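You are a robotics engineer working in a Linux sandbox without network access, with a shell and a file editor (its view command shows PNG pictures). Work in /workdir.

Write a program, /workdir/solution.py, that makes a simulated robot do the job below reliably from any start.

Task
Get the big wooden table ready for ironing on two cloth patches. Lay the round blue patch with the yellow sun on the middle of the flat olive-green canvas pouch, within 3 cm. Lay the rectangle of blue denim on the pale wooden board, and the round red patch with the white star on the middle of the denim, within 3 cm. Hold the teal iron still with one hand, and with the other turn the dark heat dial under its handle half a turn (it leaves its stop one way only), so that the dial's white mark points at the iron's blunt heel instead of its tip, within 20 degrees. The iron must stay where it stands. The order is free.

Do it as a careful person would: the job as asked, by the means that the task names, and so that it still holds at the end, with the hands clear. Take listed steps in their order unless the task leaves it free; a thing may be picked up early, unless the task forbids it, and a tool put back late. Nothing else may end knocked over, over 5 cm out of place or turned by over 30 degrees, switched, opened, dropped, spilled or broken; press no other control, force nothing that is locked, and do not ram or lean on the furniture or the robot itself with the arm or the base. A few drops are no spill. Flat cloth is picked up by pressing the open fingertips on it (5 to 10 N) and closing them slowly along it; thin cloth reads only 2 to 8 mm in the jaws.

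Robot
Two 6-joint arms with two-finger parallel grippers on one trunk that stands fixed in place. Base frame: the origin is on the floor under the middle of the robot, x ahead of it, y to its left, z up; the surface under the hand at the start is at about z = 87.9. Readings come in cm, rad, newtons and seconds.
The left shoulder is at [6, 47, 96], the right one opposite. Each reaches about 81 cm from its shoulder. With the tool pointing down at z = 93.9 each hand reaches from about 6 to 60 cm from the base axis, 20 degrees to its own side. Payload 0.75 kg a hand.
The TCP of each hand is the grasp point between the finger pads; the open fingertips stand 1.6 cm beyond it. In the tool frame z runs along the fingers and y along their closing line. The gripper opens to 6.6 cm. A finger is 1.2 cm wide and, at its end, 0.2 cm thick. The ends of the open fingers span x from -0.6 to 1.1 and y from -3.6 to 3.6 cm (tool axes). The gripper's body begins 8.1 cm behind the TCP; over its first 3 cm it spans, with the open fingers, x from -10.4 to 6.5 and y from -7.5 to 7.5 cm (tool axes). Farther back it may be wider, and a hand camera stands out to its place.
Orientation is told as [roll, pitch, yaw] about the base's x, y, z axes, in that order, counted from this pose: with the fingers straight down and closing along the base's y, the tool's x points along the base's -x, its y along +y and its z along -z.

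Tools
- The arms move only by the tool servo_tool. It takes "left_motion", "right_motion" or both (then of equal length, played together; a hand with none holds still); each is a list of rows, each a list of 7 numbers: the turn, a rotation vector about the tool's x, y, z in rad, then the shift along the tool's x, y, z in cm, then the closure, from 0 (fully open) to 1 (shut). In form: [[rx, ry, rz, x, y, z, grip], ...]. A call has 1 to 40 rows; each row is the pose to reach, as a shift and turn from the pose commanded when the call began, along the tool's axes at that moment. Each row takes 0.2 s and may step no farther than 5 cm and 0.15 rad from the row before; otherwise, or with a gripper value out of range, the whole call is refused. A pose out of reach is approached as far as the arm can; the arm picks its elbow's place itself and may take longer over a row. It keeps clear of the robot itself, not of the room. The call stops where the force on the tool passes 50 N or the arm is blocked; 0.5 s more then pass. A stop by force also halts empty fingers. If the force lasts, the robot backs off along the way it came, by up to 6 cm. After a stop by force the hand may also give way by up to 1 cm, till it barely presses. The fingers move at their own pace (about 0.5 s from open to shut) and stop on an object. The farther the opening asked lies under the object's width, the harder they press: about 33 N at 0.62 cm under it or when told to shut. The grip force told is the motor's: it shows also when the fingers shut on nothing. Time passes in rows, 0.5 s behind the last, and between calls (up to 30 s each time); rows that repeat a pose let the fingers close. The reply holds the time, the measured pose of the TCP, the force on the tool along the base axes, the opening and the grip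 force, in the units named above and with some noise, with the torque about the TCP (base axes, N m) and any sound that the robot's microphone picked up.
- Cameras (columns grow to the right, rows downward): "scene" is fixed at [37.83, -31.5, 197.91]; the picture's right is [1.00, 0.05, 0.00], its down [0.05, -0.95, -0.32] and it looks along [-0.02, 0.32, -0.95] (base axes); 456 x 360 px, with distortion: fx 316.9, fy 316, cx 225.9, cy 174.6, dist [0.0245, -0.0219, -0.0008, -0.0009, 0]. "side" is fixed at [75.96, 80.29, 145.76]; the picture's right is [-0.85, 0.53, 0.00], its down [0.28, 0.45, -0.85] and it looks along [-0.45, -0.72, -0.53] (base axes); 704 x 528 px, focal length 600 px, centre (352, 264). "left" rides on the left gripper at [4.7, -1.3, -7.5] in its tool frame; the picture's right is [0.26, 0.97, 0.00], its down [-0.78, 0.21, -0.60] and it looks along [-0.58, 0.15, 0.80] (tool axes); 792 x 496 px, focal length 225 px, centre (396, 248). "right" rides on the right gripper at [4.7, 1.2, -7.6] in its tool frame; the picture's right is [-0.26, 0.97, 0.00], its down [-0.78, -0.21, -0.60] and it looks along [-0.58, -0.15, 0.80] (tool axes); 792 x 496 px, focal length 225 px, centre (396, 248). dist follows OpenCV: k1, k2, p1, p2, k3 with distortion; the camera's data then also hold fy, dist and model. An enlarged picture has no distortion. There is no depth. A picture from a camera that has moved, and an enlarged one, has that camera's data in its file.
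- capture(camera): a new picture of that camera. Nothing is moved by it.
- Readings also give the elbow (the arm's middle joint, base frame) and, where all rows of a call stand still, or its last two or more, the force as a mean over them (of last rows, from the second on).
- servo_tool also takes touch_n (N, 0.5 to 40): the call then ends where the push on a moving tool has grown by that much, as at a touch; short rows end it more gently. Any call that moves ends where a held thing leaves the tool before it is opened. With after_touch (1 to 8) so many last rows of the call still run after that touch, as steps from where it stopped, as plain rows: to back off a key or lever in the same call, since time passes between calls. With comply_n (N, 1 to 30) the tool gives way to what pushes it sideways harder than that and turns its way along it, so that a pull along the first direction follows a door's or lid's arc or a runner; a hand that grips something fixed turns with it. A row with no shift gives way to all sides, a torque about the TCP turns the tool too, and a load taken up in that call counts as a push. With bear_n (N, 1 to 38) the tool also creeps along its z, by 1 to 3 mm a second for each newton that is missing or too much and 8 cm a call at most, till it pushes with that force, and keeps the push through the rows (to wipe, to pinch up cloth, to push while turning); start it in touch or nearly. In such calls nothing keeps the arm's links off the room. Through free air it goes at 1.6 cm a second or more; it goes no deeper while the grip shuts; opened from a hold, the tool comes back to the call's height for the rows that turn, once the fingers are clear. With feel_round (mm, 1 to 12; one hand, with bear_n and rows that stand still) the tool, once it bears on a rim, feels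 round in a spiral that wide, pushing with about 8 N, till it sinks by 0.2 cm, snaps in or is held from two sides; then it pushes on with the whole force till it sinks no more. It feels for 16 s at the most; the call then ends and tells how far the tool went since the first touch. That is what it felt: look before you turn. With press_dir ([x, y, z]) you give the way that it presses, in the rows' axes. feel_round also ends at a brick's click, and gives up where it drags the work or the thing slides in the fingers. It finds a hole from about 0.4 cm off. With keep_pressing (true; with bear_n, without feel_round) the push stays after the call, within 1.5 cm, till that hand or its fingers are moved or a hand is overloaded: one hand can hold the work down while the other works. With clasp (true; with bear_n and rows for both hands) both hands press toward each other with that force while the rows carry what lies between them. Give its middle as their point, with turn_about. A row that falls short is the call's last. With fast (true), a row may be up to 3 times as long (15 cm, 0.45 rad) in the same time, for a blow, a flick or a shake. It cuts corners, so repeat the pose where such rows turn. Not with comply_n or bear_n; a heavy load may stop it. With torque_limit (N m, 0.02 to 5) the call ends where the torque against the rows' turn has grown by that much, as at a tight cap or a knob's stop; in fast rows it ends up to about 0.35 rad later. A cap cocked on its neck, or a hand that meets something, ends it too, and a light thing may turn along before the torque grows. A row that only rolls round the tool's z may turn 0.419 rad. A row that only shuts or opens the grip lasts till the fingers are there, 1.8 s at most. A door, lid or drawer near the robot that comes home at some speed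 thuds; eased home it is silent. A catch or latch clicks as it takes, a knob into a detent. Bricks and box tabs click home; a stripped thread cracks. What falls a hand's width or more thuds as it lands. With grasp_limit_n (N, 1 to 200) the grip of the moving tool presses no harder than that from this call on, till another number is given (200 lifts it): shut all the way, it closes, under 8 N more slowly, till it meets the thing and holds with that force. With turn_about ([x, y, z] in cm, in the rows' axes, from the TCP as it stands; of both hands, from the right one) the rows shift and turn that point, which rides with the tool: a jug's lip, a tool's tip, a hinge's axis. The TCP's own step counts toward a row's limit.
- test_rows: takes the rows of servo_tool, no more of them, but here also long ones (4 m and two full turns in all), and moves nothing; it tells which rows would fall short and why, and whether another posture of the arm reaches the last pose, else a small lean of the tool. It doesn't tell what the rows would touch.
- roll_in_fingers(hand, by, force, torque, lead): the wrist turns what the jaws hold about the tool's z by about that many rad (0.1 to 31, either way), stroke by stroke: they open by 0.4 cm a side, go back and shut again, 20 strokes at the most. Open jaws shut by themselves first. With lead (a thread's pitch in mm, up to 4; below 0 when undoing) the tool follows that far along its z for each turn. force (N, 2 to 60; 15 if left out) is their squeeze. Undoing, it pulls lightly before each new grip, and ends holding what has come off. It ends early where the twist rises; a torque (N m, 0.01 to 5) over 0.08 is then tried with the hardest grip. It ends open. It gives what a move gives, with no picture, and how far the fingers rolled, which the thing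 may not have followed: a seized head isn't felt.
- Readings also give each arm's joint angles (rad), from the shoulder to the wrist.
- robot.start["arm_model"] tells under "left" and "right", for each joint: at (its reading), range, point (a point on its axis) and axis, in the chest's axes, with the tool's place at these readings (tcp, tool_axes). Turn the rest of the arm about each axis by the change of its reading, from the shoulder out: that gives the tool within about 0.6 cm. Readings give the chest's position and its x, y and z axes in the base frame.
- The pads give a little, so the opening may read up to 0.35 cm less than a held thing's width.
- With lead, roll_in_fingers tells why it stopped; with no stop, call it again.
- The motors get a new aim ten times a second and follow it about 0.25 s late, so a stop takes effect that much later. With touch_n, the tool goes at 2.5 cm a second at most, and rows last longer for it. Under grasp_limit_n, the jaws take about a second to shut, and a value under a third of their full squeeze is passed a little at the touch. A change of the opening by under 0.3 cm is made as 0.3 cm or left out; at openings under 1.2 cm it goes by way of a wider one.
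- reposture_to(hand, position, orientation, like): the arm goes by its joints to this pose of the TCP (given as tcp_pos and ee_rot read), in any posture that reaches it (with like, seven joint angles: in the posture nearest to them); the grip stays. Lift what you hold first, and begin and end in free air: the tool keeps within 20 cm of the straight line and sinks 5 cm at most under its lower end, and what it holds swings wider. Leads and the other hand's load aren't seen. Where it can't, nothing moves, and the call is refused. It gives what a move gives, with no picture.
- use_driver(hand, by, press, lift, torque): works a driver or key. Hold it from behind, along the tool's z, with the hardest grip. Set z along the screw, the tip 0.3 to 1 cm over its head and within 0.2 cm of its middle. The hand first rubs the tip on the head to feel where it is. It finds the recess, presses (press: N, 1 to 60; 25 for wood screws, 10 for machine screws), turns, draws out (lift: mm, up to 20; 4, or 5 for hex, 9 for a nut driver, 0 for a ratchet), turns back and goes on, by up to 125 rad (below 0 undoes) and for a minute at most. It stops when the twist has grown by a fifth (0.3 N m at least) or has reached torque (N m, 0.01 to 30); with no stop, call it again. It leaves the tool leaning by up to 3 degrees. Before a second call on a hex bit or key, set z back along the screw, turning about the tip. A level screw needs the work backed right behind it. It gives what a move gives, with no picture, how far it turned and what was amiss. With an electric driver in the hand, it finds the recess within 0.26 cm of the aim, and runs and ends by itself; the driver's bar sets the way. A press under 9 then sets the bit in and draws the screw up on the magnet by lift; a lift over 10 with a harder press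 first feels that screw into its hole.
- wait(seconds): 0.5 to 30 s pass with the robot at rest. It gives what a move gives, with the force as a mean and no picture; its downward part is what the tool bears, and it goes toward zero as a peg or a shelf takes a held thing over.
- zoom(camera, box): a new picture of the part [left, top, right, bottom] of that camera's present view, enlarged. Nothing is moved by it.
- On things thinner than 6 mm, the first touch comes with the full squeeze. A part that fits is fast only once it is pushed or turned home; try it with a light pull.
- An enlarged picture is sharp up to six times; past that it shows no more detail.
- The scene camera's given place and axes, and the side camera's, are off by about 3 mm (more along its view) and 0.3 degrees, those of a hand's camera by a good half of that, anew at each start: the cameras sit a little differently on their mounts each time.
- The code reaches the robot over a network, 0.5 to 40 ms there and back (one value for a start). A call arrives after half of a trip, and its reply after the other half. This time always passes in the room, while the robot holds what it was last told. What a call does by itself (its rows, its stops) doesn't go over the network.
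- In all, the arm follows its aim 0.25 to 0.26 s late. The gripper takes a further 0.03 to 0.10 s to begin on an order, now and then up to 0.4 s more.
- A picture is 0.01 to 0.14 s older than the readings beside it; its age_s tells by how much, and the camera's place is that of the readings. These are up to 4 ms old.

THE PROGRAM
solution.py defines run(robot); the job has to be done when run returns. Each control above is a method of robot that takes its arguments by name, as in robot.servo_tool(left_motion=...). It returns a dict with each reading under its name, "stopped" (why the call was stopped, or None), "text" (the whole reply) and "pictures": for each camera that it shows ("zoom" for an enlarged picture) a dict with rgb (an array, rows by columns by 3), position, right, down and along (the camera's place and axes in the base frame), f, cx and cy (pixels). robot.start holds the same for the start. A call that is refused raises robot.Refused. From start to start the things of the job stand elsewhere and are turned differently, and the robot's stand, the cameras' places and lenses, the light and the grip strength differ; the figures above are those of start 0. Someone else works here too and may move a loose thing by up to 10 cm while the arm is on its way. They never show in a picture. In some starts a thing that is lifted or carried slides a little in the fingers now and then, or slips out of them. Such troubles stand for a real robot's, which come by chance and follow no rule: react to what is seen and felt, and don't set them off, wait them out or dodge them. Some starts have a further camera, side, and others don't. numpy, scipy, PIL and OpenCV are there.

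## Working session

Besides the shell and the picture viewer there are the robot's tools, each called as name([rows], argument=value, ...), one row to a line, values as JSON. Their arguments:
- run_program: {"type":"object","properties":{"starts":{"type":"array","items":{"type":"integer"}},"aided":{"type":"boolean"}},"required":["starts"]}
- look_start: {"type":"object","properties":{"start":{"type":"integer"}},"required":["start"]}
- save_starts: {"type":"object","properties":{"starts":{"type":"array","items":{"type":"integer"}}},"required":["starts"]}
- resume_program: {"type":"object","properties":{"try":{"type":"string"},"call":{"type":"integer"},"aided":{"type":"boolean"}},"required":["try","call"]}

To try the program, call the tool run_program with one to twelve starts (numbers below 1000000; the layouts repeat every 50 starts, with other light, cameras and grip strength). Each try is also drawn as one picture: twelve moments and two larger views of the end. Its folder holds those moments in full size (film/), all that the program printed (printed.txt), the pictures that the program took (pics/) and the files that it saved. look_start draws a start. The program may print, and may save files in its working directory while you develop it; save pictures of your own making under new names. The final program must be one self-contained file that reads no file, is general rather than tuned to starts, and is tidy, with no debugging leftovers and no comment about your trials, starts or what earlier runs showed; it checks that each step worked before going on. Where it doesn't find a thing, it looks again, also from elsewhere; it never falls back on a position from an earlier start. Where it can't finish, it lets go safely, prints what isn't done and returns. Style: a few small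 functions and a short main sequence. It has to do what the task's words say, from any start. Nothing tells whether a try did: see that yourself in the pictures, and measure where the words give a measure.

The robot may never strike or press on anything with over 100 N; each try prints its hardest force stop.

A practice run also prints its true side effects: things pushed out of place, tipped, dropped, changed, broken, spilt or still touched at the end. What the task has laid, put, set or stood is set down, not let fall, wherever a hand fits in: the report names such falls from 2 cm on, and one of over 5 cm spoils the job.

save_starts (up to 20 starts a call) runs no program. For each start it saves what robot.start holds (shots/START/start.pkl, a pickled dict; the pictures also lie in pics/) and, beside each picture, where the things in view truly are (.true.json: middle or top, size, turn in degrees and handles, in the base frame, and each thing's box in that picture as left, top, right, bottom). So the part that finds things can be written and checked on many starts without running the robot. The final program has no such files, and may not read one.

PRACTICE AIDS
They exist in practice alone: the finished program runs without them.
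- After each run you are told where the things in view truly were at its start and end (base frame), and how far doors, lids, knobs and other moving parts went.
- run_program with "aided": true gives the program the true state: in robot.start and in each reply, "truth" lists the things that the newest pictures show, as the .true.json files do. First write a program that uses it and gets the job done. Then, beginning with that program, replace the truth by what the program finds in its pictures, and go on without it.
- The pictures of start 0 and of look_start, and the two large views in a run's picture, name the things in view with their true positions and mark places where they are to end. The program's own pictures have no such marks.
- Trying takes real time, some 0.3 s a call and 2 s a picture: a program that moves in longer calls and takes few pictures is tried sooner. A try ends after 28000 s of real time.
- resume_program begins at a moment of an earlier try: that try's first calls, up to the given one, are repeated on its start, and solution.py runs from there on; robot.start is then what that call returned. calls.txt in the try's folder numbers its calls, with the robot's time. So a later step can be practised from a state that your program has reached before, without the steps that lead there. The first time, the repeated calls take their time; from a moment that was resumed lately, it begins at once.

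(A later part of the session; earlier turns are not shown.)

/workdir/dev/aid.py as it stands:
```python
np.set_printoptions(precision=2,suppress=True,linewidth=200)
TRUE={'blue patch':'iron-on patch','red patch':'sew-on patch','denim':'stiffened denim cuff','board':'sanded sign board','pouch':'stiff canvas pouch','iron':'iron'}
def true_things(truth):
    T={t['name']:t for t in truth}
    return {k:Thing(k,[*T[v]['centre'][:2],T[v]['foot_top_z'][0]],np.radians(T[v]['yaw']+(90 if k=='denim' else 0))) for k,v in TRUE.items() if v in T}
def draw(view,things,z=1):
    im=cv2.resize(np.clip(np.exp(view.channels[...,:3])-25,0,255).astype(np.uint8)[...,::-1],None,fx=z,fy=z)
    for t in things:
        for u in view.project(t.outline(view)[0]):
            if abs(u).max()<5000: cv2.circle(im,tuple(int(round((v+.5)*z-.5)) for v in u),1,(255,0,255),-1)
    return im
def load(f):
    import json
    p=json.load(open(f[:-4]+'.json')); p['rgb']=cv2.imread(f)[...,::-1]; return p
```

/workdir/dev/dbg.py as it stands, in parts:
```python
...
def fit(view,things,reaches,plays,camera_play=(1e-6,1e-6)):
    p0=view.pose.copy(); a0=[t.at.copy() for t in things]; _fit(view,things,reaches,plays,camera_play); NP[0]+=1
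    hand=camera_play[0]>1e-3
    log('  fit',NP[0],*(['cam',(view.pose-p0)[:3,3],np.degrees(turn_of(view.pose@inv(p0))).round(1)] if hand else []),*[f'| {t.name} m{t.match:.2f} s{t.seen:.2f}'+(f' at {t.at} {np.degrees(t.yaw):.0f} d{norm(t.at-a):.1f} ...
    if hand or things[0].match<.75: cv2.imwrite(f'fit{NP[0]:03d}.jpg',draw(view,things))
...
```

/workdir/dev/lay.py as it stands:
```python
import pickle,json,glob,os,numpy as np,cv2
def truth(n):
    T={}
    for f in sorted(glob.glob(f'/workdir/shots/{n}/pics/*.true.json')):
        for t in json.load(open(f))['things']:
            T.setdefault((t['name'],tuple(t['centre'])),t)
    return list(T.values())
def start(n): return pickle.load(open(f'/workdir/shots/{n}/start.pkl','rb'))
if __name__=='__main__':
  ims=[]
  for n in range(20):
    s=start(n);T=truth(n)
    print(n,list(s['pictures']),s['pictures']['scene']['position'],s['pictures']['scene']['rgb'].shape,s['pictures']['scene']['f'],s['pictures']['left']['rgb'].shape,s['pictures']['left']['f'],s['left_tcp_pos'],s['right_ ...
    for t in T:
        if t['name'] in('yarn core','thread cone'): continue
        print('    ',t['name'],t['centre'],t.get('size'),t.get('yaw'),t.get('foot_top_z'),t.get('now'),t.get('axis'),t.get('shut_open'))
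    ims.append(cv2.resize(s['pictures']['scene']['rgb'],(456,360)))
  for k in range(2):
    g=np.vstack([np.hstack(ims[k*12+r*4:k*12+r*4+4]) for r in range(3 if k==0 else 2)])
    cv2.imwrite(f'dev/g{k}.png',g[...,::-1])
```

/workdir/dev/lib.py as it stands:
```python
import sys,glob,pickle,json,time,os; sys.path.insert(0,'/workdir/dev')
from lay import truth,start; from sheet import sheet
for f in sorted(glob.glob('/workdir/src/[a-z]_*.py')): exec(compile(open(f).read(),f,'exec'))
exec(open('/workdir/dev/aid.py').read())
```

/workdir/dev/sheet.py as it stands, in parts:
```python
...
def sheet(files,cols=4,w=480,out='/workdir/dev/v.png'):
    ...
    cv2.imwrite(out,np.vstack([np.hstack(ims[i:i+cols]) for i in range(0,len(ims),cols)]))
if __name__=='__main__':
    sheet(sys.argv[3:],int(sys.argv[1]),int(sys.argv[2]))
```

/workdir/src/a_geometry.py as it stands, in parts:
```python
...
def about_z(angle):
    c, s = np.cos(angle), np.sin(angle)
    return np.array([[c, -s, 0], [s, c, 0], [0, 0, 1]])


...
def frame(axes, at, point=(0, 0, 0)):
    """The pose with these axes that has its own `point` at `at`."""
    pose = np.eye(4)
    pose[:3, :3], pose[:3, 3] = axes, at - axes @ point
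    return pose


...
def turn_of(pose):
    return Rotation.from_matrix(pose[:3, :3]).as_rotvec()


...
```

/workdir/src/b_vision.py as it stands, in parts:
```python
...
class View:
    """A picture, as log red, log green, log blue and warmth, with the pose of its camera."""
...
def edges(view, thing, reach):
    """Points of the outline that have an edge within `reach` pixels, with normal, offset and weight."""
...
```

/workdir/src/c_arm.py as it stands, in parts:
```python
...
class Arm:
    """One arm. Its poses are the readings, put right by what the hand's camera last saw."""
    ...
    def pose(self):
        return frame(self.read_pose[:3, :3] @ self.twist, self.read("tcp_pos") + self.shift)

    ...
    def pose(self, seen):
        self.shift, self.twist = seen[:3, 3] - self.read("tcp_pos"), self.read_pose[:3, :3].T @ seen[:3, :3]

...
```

run_program(starts=[2,5,9,13,17,21], aided=true)

```text
start 2: the program crashed; ended at 183 s after 54 calls; force stops 0; side effects: none; picture: runs/020_start2/film.png
truly, at the start (base frame, cm): iron-on patch middle [41.6, 31.9, 88.1], turned -103.0 degrees; stiff canvas pouch middle [55.0, 37.0, 89.0], turned 83.0 degrees; stiffened denim cuff middle [41.0, -28.5, 88.1], turned -21.0 degrees; sanded sign board middle [54.2, -22.7, 89.0], turned -90.0 degrees; sew-on patch middle [36.0, -6.6, 88.1], turned -68.0 degrees; iron middle [43.4, 16.9, 95.5], turned 177.0 degrees; iron heat dial middle [41.9, 16.9, 95.9], turned to 0.0 degrees (shut 0.0, open 270.0)
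truly, at the end (base frame, cm): iron-on patch middle [41.6, 31.9, 88.1], turned -103.0 degrees; stiff canvas pouch middle [55.0, 37.0, 89.0], turned 83.0 degrees; stiffened denim cuff middle [41.0, -28.5, 88.1], turned -21.0 degrees; sanded sign board middle [54.2, -22.7, 89.0], turned -90.0 degrees; sew-on patch middle [36.0, -6.6, 88.1], turned -68.0 degrees; iron middle [43.4, 16.9, 95.5], turned 177.0 degrees; iron heat dial middle [41.9, 16.9, 95.9], turned to 0.0 degrees (shut 0.0, open 270.0); thread cone middle [71.5, 14.1, 93.7], turned 114.0 degrees; thread cone middle [71.6, 5.1, 93.7], turned 27.0 degrees; wound bobbin middle [70.5, 23.5, 88.9], turned -90.0 degrees; steel bobbin middle [70.5, 27.1, 88.9], turned -90.0 degrees; bobbin dish middle [70.5, 27.1, 88.6], turned -90.0 degrees; brass tag middle [69.2, -8.8, 88.5], turned -88.0 degrees; steel bobbin middle [70.4, 30.7, 88.9], turned -90.0 degrees; brass tag middle [69.2, -13.9, 88.5], turned -86.0 degrees; brass tag middle [74.0, -8.7, 88.5], turned -88.0 degrees
truly, parts that move: iron heat dial turns from 0 (shut) to 270 (open) degrees: 0 at the start, 0 to 0 on the way, 0 at the end
Traceback (most recent call last):
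  File "solution.py", line 860, in run
    try: work.travel(arm,p)
         ~~~~~~~~~~~^^^^^^^
  File "solution.py", line 606, in travel
    arm.follow([arm.forward(joints)[0] for joints in route(lift)])
    ~~~~~~~~~~^^^^^^^^^^^^^^^^^^^^^^^^^^^^^^^^^^^^^^^^^^^^^^^^^^^^
  File "solution.py", line 452, in follow
    self.reading = self.robot.servo_tool(**{f"{self.side}_motion": rows.tolist()}, **options)
                   ~~~~~~~~~~~~~~~~~~~~~^^^^^^^^^^^^^^^^^^^^^^^^^^^^^^^^^^^^^^^^^^^^^^^^^^^^^
  File "solution.py", line 828, in call
    s.n+=1; o=getattr(s.r,name)(**kw); TR.update({t['name']:t for t in o.get('truth') or []})
              ~~~~~~~~~~~~~~~~~^^^^^^
Refused: row 1 steps farther than a row can; nothing moved

start 5: the program ran to its end; ended at 210 s after 62 calls; force stops 0; side effects: none; picture: runs/020_start5/film.png
truly, at the start (base frame, cm): iron-on patch middle [32.9, 46.1, 87.4], turned -10.0 degrees; stiff canvas pouch middle [45.9, 36.0, 88.3], turned -1.0 degrees; stiffened denim cuff middle [42.8, -33.6, 87.4], turned -70.0 degrees; sanded sign board middle [57.4, -18.3, 88.3], turned -83.0 degrees; sew-on patch middle [39.6, -10.8, 87.4], turned -148.0 degrees; iron middle [43.5, 15.3, 94.8], turned 13.0 degrees; iron heat dial middle [45.0, 15.6, 95.2], turned to 0.0 degrees (shut 0.0, open 270.0)
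truly, at the end (base frame, cm): iron-on patch middle [32.9, 46.1, 87.4], turned -10.0 degrees; stiff canvas pouch middle [45.9, 36.0, 88.3], turned -1.0 degrees; stiffened denim cuff middle [42.8, -33.6, 87.4], turned -70.0 degrees; sanded sign board middle [57.4, -18.3, 88.3], turned -83.0 degrees; sew-on patch middle [39.6, -10.8, 87.4], turned -148.0 degrees; iron middle [43.5, 15.3, 94.8], turned 13.0 degrees; iron heat dial middle [45.0, 15.6, 95.2], turned to 0.0 degrees (shut 0.0, open 270.0)
truly, parts that move: iron heat dial turns from 0 (shut) to 270 (open) degrees: 0 at the start, 0 to 0 on the way, 0 at the end

start 9: the program ran to its end; ended at 241 s after 65 calls; force stops 0; side effects: none; picture: runs/020_start9/film.png
truly, at the start (base frame, cm): iron-on patch middle [36.8, 36.1, 87.8], turned -38.0 degrees; stiff canvas pouch middle [53.4, 33.3, 88.7], turned 91.0 degrees; stiffened denim cuff middle [39.8, -38.4, 87.8], turned 134.0 degrees; sanded sign board middle [55.5, -25.3, 88.7], turned -90.0 degrees; sew-on patch middle [32.3, -6.2, 87.8], turned -176.0 degrees; iron middle [46.8, 6.9, 95.2], turned 75.0 degrees; iron heat dial middle [47.2, 8.3, 95.6], turned to 0.0 degrees (shut 0.0, open 270.0)
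truly, at the end (base frame, cm): iron-on patch middle [36.8, 36.1, 87.8], turned -38.0 degrees; stiff canvas pouch middle [53.4, 33.3, 88.7], turned 91.0 degrees; stiffened denim cuff middle [39.8, -38.4, 87.8], turned 134.0 degrees; sanded sign board middle [55.5, -25.3, 88.7], turned -90.0 degrees; sew-on patch middle [32.3, -6.2, 87.8], turned -176.0 degrees; iron middle [46.9, 6.8, 95.2], turned 75.0 degrees; iron heat dial middle [47.2, 8.2, 95.6], turned to 0.0 degrees (shut 0.0, open 270.0)
truly, parts that move: iron heat dial turns from 0 (shut) to 270 (open) degrees: 0 at the start, 0 to 0 on the way, 0 at the end; bobbin winder power switch turns from 0 (shut) to 90 (open) degrees: 0 at the start, 0 to 0 on the way, 0 at the end; bobbin winder start button slides from 0 (shut) to 4 (open) mm: -0 at the start, -0 to -0 on the way, -0 at the end; foil press power switch turns from 0 (shut) to 90 (open) degrees: 0 at the start, 0 to 0 on the way, 0 at the end; foil press ram slides from 0 (shut) to 61 (open) mm: -0 at the start, -0 to -0 on the way, -0 at the end; yarn winder crank turns from 0 (shut) to 360 (open) degrees: 0 at the start, 0 to 0 on the way, 0 at the end

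start 13: the program ran to its end; ended at 245 s after 66 calls; force stops 0; side effects: none; picture: runs/020_start13/film.png
truly, at the start (base frame, cm): iron-on patch middle [37.5, 35.1, 87.6], turned 41.0 degrees; stiff canvas pouch middle [54.9, 42.7, 88.5], turned -74.0 degrees; stiffened denim cuff middle [36.8, -44.8, 87.6], turned 80.0 degrees; sanded sign board middle [49.1, -26.7, 88.5], turned 65.0 degrees; sew-on patch middle [33.1, -22.6, 87.6], turned -37.0 degrees; iron middle [54.9, 5.2, 95.1], turned -103.0 degrees; iron heat dial middle [54.6, 3.8, 95.4], turned to 0.0 degrees (shut 0.0, open 270.0)
truly, at the end (base frame, cm): iron-on patch middle [37.5, 35.1, 87.6], turned 41.0 degrees; stiff canvas pouch middle [54.9, 42.7, 88.5], turned -74.0 degrees; stiffened denim cuff middle [36.8, -44.8, 87.6], turned 80.0 degrees; sanded sign board middle [49.1, -26.7, 88.5], turned 65.0 degrees; sew-on patch middle [33.1, -22.6, 87.6], turned -37.0 degrees; iron middle [54.9, 5.2, 95.1], turned -103.0 degrees; iron heat dial middle [54.6, 3.8, 95.4], turned to 0.0 degrees (shut 0.0, open 270.0)
truly, parts that move: iron heat dial turns from 0 (shut) to 270 (open) degrees: 0 at the start, 0 to 0 on the way, 0 at the end; bobbin winder start button slides from 0 (shut) to 4 (open) mm: -0 at the start, -0 to -0 on the way, -0 at the end; bobbin winder power switch turns from 0 (shut) to 90 (open) degrees: 0 at the start, 0 to 0 on the way, 0 at the end; foil press ram slides from 0 (shut) to 61 (open) mm: -0 at the start, -0 to -0 on the way, -0 at the end; yarn winder crank turns from 0 (shut) to 360 (open) degrees: 0 at the start, 0 to 0 on the way, 0 at the end

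start 17: the program ran to its end; ended at 204 s after 60 calls; force stops 0; side effects: none; picture: runs/020_start17/film.png
truly, at the start (base frame, cm): iron-on patch middle [43.9, 45.2, 89.1], turned -89.0 degrees; stiff canvas pouch middle [54.4, 33.5, 90.0], turned -95.0 degrees; stiffened denim cuff middle [33.4, -25.4, 89.1], turned -115.0 degrees; sanded sign board middle [49.2, -24.3, 90.0], turned -95.0 degrees; sew-on patch middle [33.3, -12.8, 89.1], turned 46.0 degrees; iron middle [49.7, 5.5, 96.5], turned -107.0 degrees; iron heat dial middle [49.3, 4.0, 96.9], turned to 0.0 degrees (shut 0.0, open 270.0); yarn core middle [61.2, -47.5, 91.5], turned -95.0 degrees; thread cone middle [62.6, -54.6, 94.7], turned -146.0 degrees; yarn core middle [61.8, -41.5, 91.5], turned -95.0 degrees; yarn core middle [62.3, -35.5, 91.5], turned -95.0 degrees
truly, at the end (base frame, cm): iron-on patch middle [43.9, 45.2, 89.1], turned -89.0 degrees; stiff canvas pouch middle [54.4, 33.5, 90.0], turned -95.0 degrees; stiffened denim cuff middle [33.4, -25.4, 89.1], turned -115.0 degrees; sanded sign board middle [49.2, -24.3, 90.0], turned -95.0 degrees; sew-on patch middle [33.3, -12.8, 89.1], turned 46.0 degrees; iron middle [49.7, 5.5, 96.5], turned -107.0 degrees; iron heat dial middle [49.3, 4.0, 96.9], turned to 0.0 degrees (shut 0.0, open 270.0)
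truly, parts that move: iron heat dial turns from 0 (shut) to 270 (open) degrees: 0 at the start, 0 to 0 on the way, 0 at the end

start 21: the program ran to its end; ended at 236 s after 65 calls; force stops 0; side effects: none; picture: runs/020_start21/film.png
truly, at the start (base frame, cm): iron-on patch middle [33.2, 32.2, 88.5], turned -98.0 degrees; stiff canvas pouch middle [46.3, 38.9, 89.4], turned 103.0 degrees; stiffened denim cuff middle [39.3, -36.7, 88.5], turned 17.0 degrees; sanded sign board middle [53.9, -22.8, 89.4], turned -85.0 degrees; sew-on patch middle [36.3, -20.1, 88.5], turned -23.0 degrees; iron middle [44.4, 12.7, 95.9], turned -157.0 degrees; iron heat dial middle [43.0, 12.1, 96.3], turned to 0.0 degrees (shut 0.0, open 270.0)
truly, at the end (base frame, cm): iron-on patch middle [33.2, 32.2, 88.5], turned -98.0 degrees; stiff canvas pouch middle [46.3, 38.9, 89.4], turned 103.0 degrees; stiffened denim cuff middle [39.3, -36.7, 88.5], turned 17.0 degrees; sanded sign board middle [53.9, -22.8, 89.4], turned -85.0 degrees; sew-on patch middle [36.3, -20.1, 88.5], turned -23.0 degrees; iron middle [44.3, 12.7, 95.9], turned -157.0 degrees; iron heat dial middle [43.0, 12.1, 96.3], turned to 0.0 degrees (shut 0.0, open 270.0); badge blank with artwork middle [55.7, 70.3, 89.1], turned -85.0 degrees; leather label middle [56.4, 60.8, 88.5], turned -85.0 degrees; badge blank with artwork middle [55.1, 77.0, 89.1], turned -85.0 degrees
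truly, parts that move: iron heat dial turns from 0 (shut) to 270 (open) degrees: 0 at the start, 0 to 0 on the way, 0 at the end
```

```bash
cd /workdir && nproc && cat > dev/t5.py <<'E'
from lib import *
from multiprocessing import Pool
class R0: start=None
def one(f):
    S,D=pickle.load(open(f,'rb')); out=[]
    for side,rd,pic,tr in D:
        a=Arm(R0,side); a.reading=rd; bestv=None
        for r in [(0,0,0)]+[s*0.07*np.eye(3)[i] for i in range(3) for s in(1,-1)]:
            T=list(true_things(tr).values()); v=View(pic); mount=inv(v.pose)@a.pose
            v.pose=frame(Rotation.from_rotvec(r).as_matrix()@a.pose[:3,:3],a.pose[:3,3])@inv(mount)
            fit(v,T,(30,20,12,12,7,7,4,4,3),[.03]*len(T),(.7,.05))
            sc=sum((abs(edges(v,t,4)[2])<1.5).sum() for t in T)
            if bestv is None or sc>bestv[0]: bestv=(sc,v.pose@mount,[(t.name[:4],round(t.match,1)) for t in T if t.seen>.2])
        out.append((side,a.joints,a.read_pose,*bestv))
    return out
if __name__=='__main__':
    F=sorted(glob.glob('runs/020_*/d.pkl')); O=Pool(4).map(one,F); pickle.dump(dict(zip(F,O)),open('dev/gt.pkl','wb'))
    for f,o in list(zip(F,O))[:3]:
        print(f)
        for side,q,rp,sc,p,m in o:
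            w=turn_of(p@inv(rp)); L5=rp[:3,:3]@about_z(-q[5])
            print(side[0],q[3:].round(1),'dp',(p-rp)[:3,3].round(1),'arm',np.degrees(about_z(-q[0])@w).round(1),'l5',np.degrees(L5.T@w).round(1),'tool',np.degrees(rp[:3,:3].T@w).round(1),sc)
E
OMP_NUM_THREADS=1 python3 dev/t5.py
```

```text
2
runs/020_start13/d.pkl
l [-0.1  1.4  2.5] dp [-0.   0.2 -0.2] arm [ 0.4 -1.  -0.3] l5 [-0.4 -0.9  0.3] tool [-0.3  1.   0.3] 105
l [-0.   1.7 -2.3] dp [ 0.2 -0.   0.1] arm [ 0.1 -0.7 -0.5] l5 [-0.1 -0.7  0.5] tool [0.6 0.4 0.5] 182
l [ 0.1  1.1 -0.3] dp [-0.2 -0.4  0. ] arm [ 0.3  0.  -0.2] l5 [-0.3  0.   0.2] tool [-0.3 -0.1  0.2] 163
l [-0.   1.6  1.8] dp [-0.1  0.2  0. ] arm [ 0.3  0.3 -0.5] l5 [-0.3  0.3  0.5] tool [0.4 0.2 0.5] 302
l [ 0.1  1.4 -2.4] dp [-0.  -0.1 -0.1] arm [ 0.7 -2.7 -2. ] l5 [-1.  -2.9  1.7] tool [2.6 1.5 1.7] 195
l [-0.   1.4  0.1] dp [-0.3 -0.1  0. ] arm [-0.4 -0.1 -0.5] l5 [ 0.4 -0.1  0.5] tool [ 0.4 -0.1  0.5] 221
l [1.3 0.7 1.4] dp [0.1 0.  0.1] arm [ 0.5 -0.1 -0.3] l5 [-0.4 -0.1  0.4] tool [-0.1  0.4  0.4] 343
l [1.5 0.4 1.4] dp [ 0.2 -0.  -0. ] arm [ 0.4 -0.2 -0.3] l5 [-0.4 -0.1  0.4] tool [-0.1  0.4  0.4] 364
l [1.7 0.2 1.4] dp [ 0.2 -0.1  0.1] arm [ 0.4 -0.3 -0.4] l5 [-0.4 -0.1  0.5] tool [-0.2  0.3  0.5] 299
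r [ 0.1  1.4 -2.4] dp [-0.  -0.3  0.2] arm [-2.9 -0.3 -1.5] l5 [ 2.6 -0.6  1.8] tool [-1.6  2.2  1.8] 282
r [ 0.2  1.2 -1.2] dp [-0.   0.1 -0.2] arm [-2.5 -0.5 -1.6] l5 [ 2.6 -0.9  1.3] tool [1.7 2.1 1.3] 343
r [-0.   1.3  0.3] dp [-0.   0.3  0.2] arm [-2.4 -1.  -1.9] l5 [ 2.7 -0.9  1.5] tool [ 2.4 -1.5  1.5] 320
r [-0.1  1.3  1.7] dp [0.2 0.  0.6] arm [-2.3 -1.  -0.9] l5 [ 2.3 -0.9  1. ] tool [-1.3 -2.1  1. ] 133
r [ 0.   1.3 -2.1] dp [-0.1  0.3 -0.1] arm [-3.8 -0.7 -1.8] l5 [ 3.8 -0.8  1.9] tool [-1.1  3.7  1.9] 171
r [ 0.   1.4 -0.6] dp [-0.1  0.3  0.1] arm [-3.  -0.5 -2.2] l5 [ 3.1 -0.6  2. ] tool [2.9 1.2 2. ] 304
r [-1.   1.3 -1.8] dp [-0.7  0.6  0.5] arm [-1.7 -2.9 -0.1] l5 [ 2.3 -1.5  1.9] tool [0.9 2.6 1.9] 384
r [-1.1  0.8 -1.7] dp [-0.7  0.8  0.3] arm [-0.7 -2.5  0.6] l5 [ 2.  -1.4  1. ] tool [1.2 2.1 1. ] 360
r [-1.1  0.9 -1.7] dp [-0.7  0.8  0.4] arm [-0.9 -2.5  0.6] l5 [ 2.  -1.5  1. ] tool [1.3 2.1 1. ] 333
r [-1.1  1.2  0.6] dp [-0.   1.1  0.5] arm [-1.8 -2.5  1.1] l5 [ 2.8 -0.8  1.5] tool [ 1.7 -2.3  1.5] 318
runs/020_start17/d.pkl
l [-0.   1.3  1.1] dp [-0.2  0.4  0.2] arm [ 3.3 -2.8 -1.9] l5 [-3.2 -2.7  2.1] tool [-3.9  1.6  2.1] 246
l [ 0.1  1.7 -1.9] dp [ 0.2 -0.6  0.2] arm [ 2.7 -1.2 -1.1] l5 [-2.7 -1.3  0.9] tool [ 2.1 -2.2  0.9] 182
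l [ 0.1  1.5 -2.6] dp [ 0.3 -0.1  0.2] arm [ 1.9 -3.1 -2. ] l5 [-2.1 -3.2  1.5] tool [3.6 1.5 1.5] 189
l [ 0.1  1.6 -2.2] dp [ 0.3 -0.5  0.2] arm [ 2.4 -1.5 -1.4] l5 [-2.5 -1.6  1.2] tool [ 2.8 -1.   1.2] 202
l [ 0.1  1.1 -0.8] dp [ 0.5 -0.5  0.7] arm [ 3.1  0.8 -2.3] l5 [-2.7  0.6  2.7] tool [-2.4 -1.5  2.7] 132
l [-0.1  1.4  0.5] dp [-0.3  0.1  0.2] arm [ 3.3 -2.1 -1.3] l5 [-3.  -2.   1.9] tool [-3.6 -0.3  1.9] 180
l [1.5 0.6 1.3] dp [-0.2  0.2  0.4] arm [-0.4  0.1 -6.4] l5 [-1.1 -5.7  2.8] tool [-5.8 -0.3  2.8] 226
l [1.4 0.8 1.3] dp [-0.2  0.   0.6] arm [-0.1 -0.3 -6.2] l5 [-1.5 -5.4  2.7] tool [-5.6  0.2  2.7] 257
l [1.3 0.8 1.4] dp [-1.2 -1.6  0.8] arm [ 1.7 -0.  -4.7] l5 [-2.1 -3.2  3.2] tool [-3.6  1.4  3.2] 452
r [-0.2  1.2  0.9] dp [ 0.2 -0.1  0.2] arm [-1.5  2.3  1.7] l5 [ 1.2  2.1 -2.2] tool [ 2.4  0.3 -2.2] 305
r [-0.1  1.6  2.2] dp [ 0.1 -0.3 -0. ] arm [-1.8  1.2  2.1] l5 [ 2.   0.9 -2.1] tool [-0.4 -2.1 -2.1] 247
r [ 0.1  1.5 -1.6] dp [-0.1 -0.3  0.2] arm [-1.5  1.1  1.6] l5 [ 1.5  1.2 -1.5] tool [-1.2  1.5 -1.5] 385
r [-0.1  1.1  0.4] dp [ 0.1 -0.1  0.2] arm [-1.6  2.3  1.6] l5 [ 1.2  2.2 -2. ] tool [ 2.   1.4 -2. ] 307
r [-0.1  1.4  2.2] dp [ 0.5 -0.1  0.1] arm [-1.1  2.2  1.4] l5 [ 1.1  2.1 -1.6] tool [ 1.1 -2.1 -1.6] 271
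r [-0.   1.6  2.9] dp [ 0.1 -0.2  0.2] arm [-1.7  1.2  1.7] l5 [ 1.8  1.2 -1.6] tool [-1.4 -1.6 -1.6] 321
r [-1.2  0.8 -1.5] dp [ 0.4 -0.2 -0. ] arm [-2.6  1.3  0.4] l5 [ 1.2  0.9 -2.5] tool [-0.8  1.2 -2.5] 389
r [-1.3  0.7 -1.5] dp [ 0.4 -0.2 -0.1] arm [-2.8  1.   0.5] l5 [ 1.2  0.9 -2.6] tool [-0.9  1.3 -2.6] 363
r [-1.1  1.2 -1.6] dp [ 0.1 -0.3  0.1] arm [-2.2  1.7  0.1] l5 [ 1.4  1.1 -2.1] tool [-1.   1.4 -2.1] 407
r [-0.9  1.5  0.7] dp [0.3 0.  0.5] arm [-1.4  2.3  0.8] l5 [ 1.4  1.6 -1.8] tool [ 2.1  0.3 -1.8] 394
runs/020_start21/d.pkl
l [ 0.1  1.2 -1.3] dp [-0.3 -0.7 -0.2] arm [-1.6 -2.   0.5] l5 [ 1.5 -2.  -0.7] tool [ 2.4  0.8 -0.7] 141
l [0.  1.4 2. ] dp [-0.1 -0.4 -0.1] arm [-1.7 -2.3  0.4] l5 [ 1.7 -2.3 -0.4] tool [-2.8 -0.6 -0.4] 324
l [ 0.   1.3 -1.4] dp [-0.3 -0.5 -0.1] arm [-2.1 -3.   0.6] l5 [ 2.1 -3.  -0.7] tool [ 3.3  1.4 -0.7] 167
l [-0.1  1.5  2.1] dp [-0.  -0.3 -0. ] arm [-1.7 -2.3  0.4] l5 [ 1.7 -2.3 -0.1] tool [-2.9 -0.5 -0.1] 322
l [-0.1  1.2  1.4] dp [-0.  -0.7 -0. ] arm [-1.9 -2.   0.7] l5 [ 2.  -2.  -0.5] tool [-1.5 -2.3 -0.5] 362
l [-0.   1.3  0.6] dp [ 0.1 -0.3 -0. ] arm [-1.8 -2.4  0.4] l5 [ 1.8 -2.4 -0.4] tool [-0.  -2.9 -0.4] 318
l [-1.3  1.  -1.2] dp [0.5 0.4 0.1] arm [-0.2 -1.3  3.3] l5 [ 2.1 -2.9 -0.6] tool [ 3.5  0.7 -0.6] 291
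l [-1.6  0.7 -1.1] dp [0.5 0.6 0. ] arm [ 0.2 -0.5  2.3] l5 [ 1.1 -1.9 -0.7] tool [ 2.2  0.2 -0.7] 246
l [1.9 0.4 1. ] dp [-0.8 -0.2 -0.6] arm [-1.9  0.5  0.2] l5 [ 0.8 -1.1 -1.4] tool [-0.5 -1.3 -1.4] 374
r [-0.1  1.4  2.9] dp [-0.4  0.1  0.3] arm [-0.7 -0.1 -2.1] l5 [ 0.4 -0.   2.2] tool [-0.4 -0.1  2.2] 200
r [-0.   1.3 -0.1] dp [0.3 0.1 0. ] arm [ 0.1  0.7 -2.2] l5 [-0.1  0.7  2.2] tool [-0.2  0.7  2.2] 315
r [ 0.1  1.7 -0.7] dp [0.2 0.1 0.3] arm [ 0.6  0.3 -1.8] l5 [-0.4  0.2  1.9] tool [-0.4 -0.2  1.9] 206
r [-0.   1.3  2.4] dp [-0.3 -0.1  0.3] arm [-0.4  0.4 -2.2] l5 [0.3 0.5 2.2] tool [ 0.1 -0.5  2.2] 199
r [-0.1  1.4  2.1] dp [ 0.1 -0.4  0.2] arm [ 0.2  0.6 -2.4] l5 [-0.3  0.8  2.3] tool [ 0.9 -0.1  2.3] 207
r [-0.   1.9  2.8] dp [-0.2 -0.3  0.3] arm [ 0.2  0.5 -1.9] l5 [-0.3  0.6  1.9] tool [ 0.5 -0.4  1.9] 280
r [1.1 0.8 1.6] dp [ 0.1 -0.3 -0.2] arm [ 1.6  1.3 -0.7] l5 [-0.4  0.4  2.1] tool [0.4 0.4 2.1] 311
r [1.1 0.9 1.6] dp [ 0.2 -0.4 -0.1] arm [ 1.5  1.4 -0.6] l5 [-0.4  0.3  2.1] tool [0.4 0.4 2.1] 314
r [1.3 0.5 1.6] dp [-0.  -0.4 -0.2] arm [ 2.4  1.1 -1. ] l5 [-0.2  0.4  2.8] tool [0.4 0.2 2.8] 302
r [-1.1  1.3  0.7] dp [0.2 0.  0.2] arm [-0.2 -0.9 -2. ] l5 [-0.5  1.   1.9] tool [0.2 1.1 1.9] 214
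```

```bash
cd /workdir && cat > dev/t6.py <<'E'
from lib import *
G=pickle.load(open('dev/gt.pkl','rb')); ims=[]
for n,i in((13,4),(17,8),(17,6),(21,8),(13,15),(17,4)):
    f=f'runs/020_start{n}/d.pkl'; side,rd,pic,tr=pickle.load(open(f,'rb'))[1][i]; g=G[f][i]
    v=View(pic); v.pose=g[4]@inv(g[2])@v.pose; ims.append(draw(v,true_things(tr).values()))
sheet(ims,2,792)
E
python3 dev/t6.py
```

```text
(no output)
```

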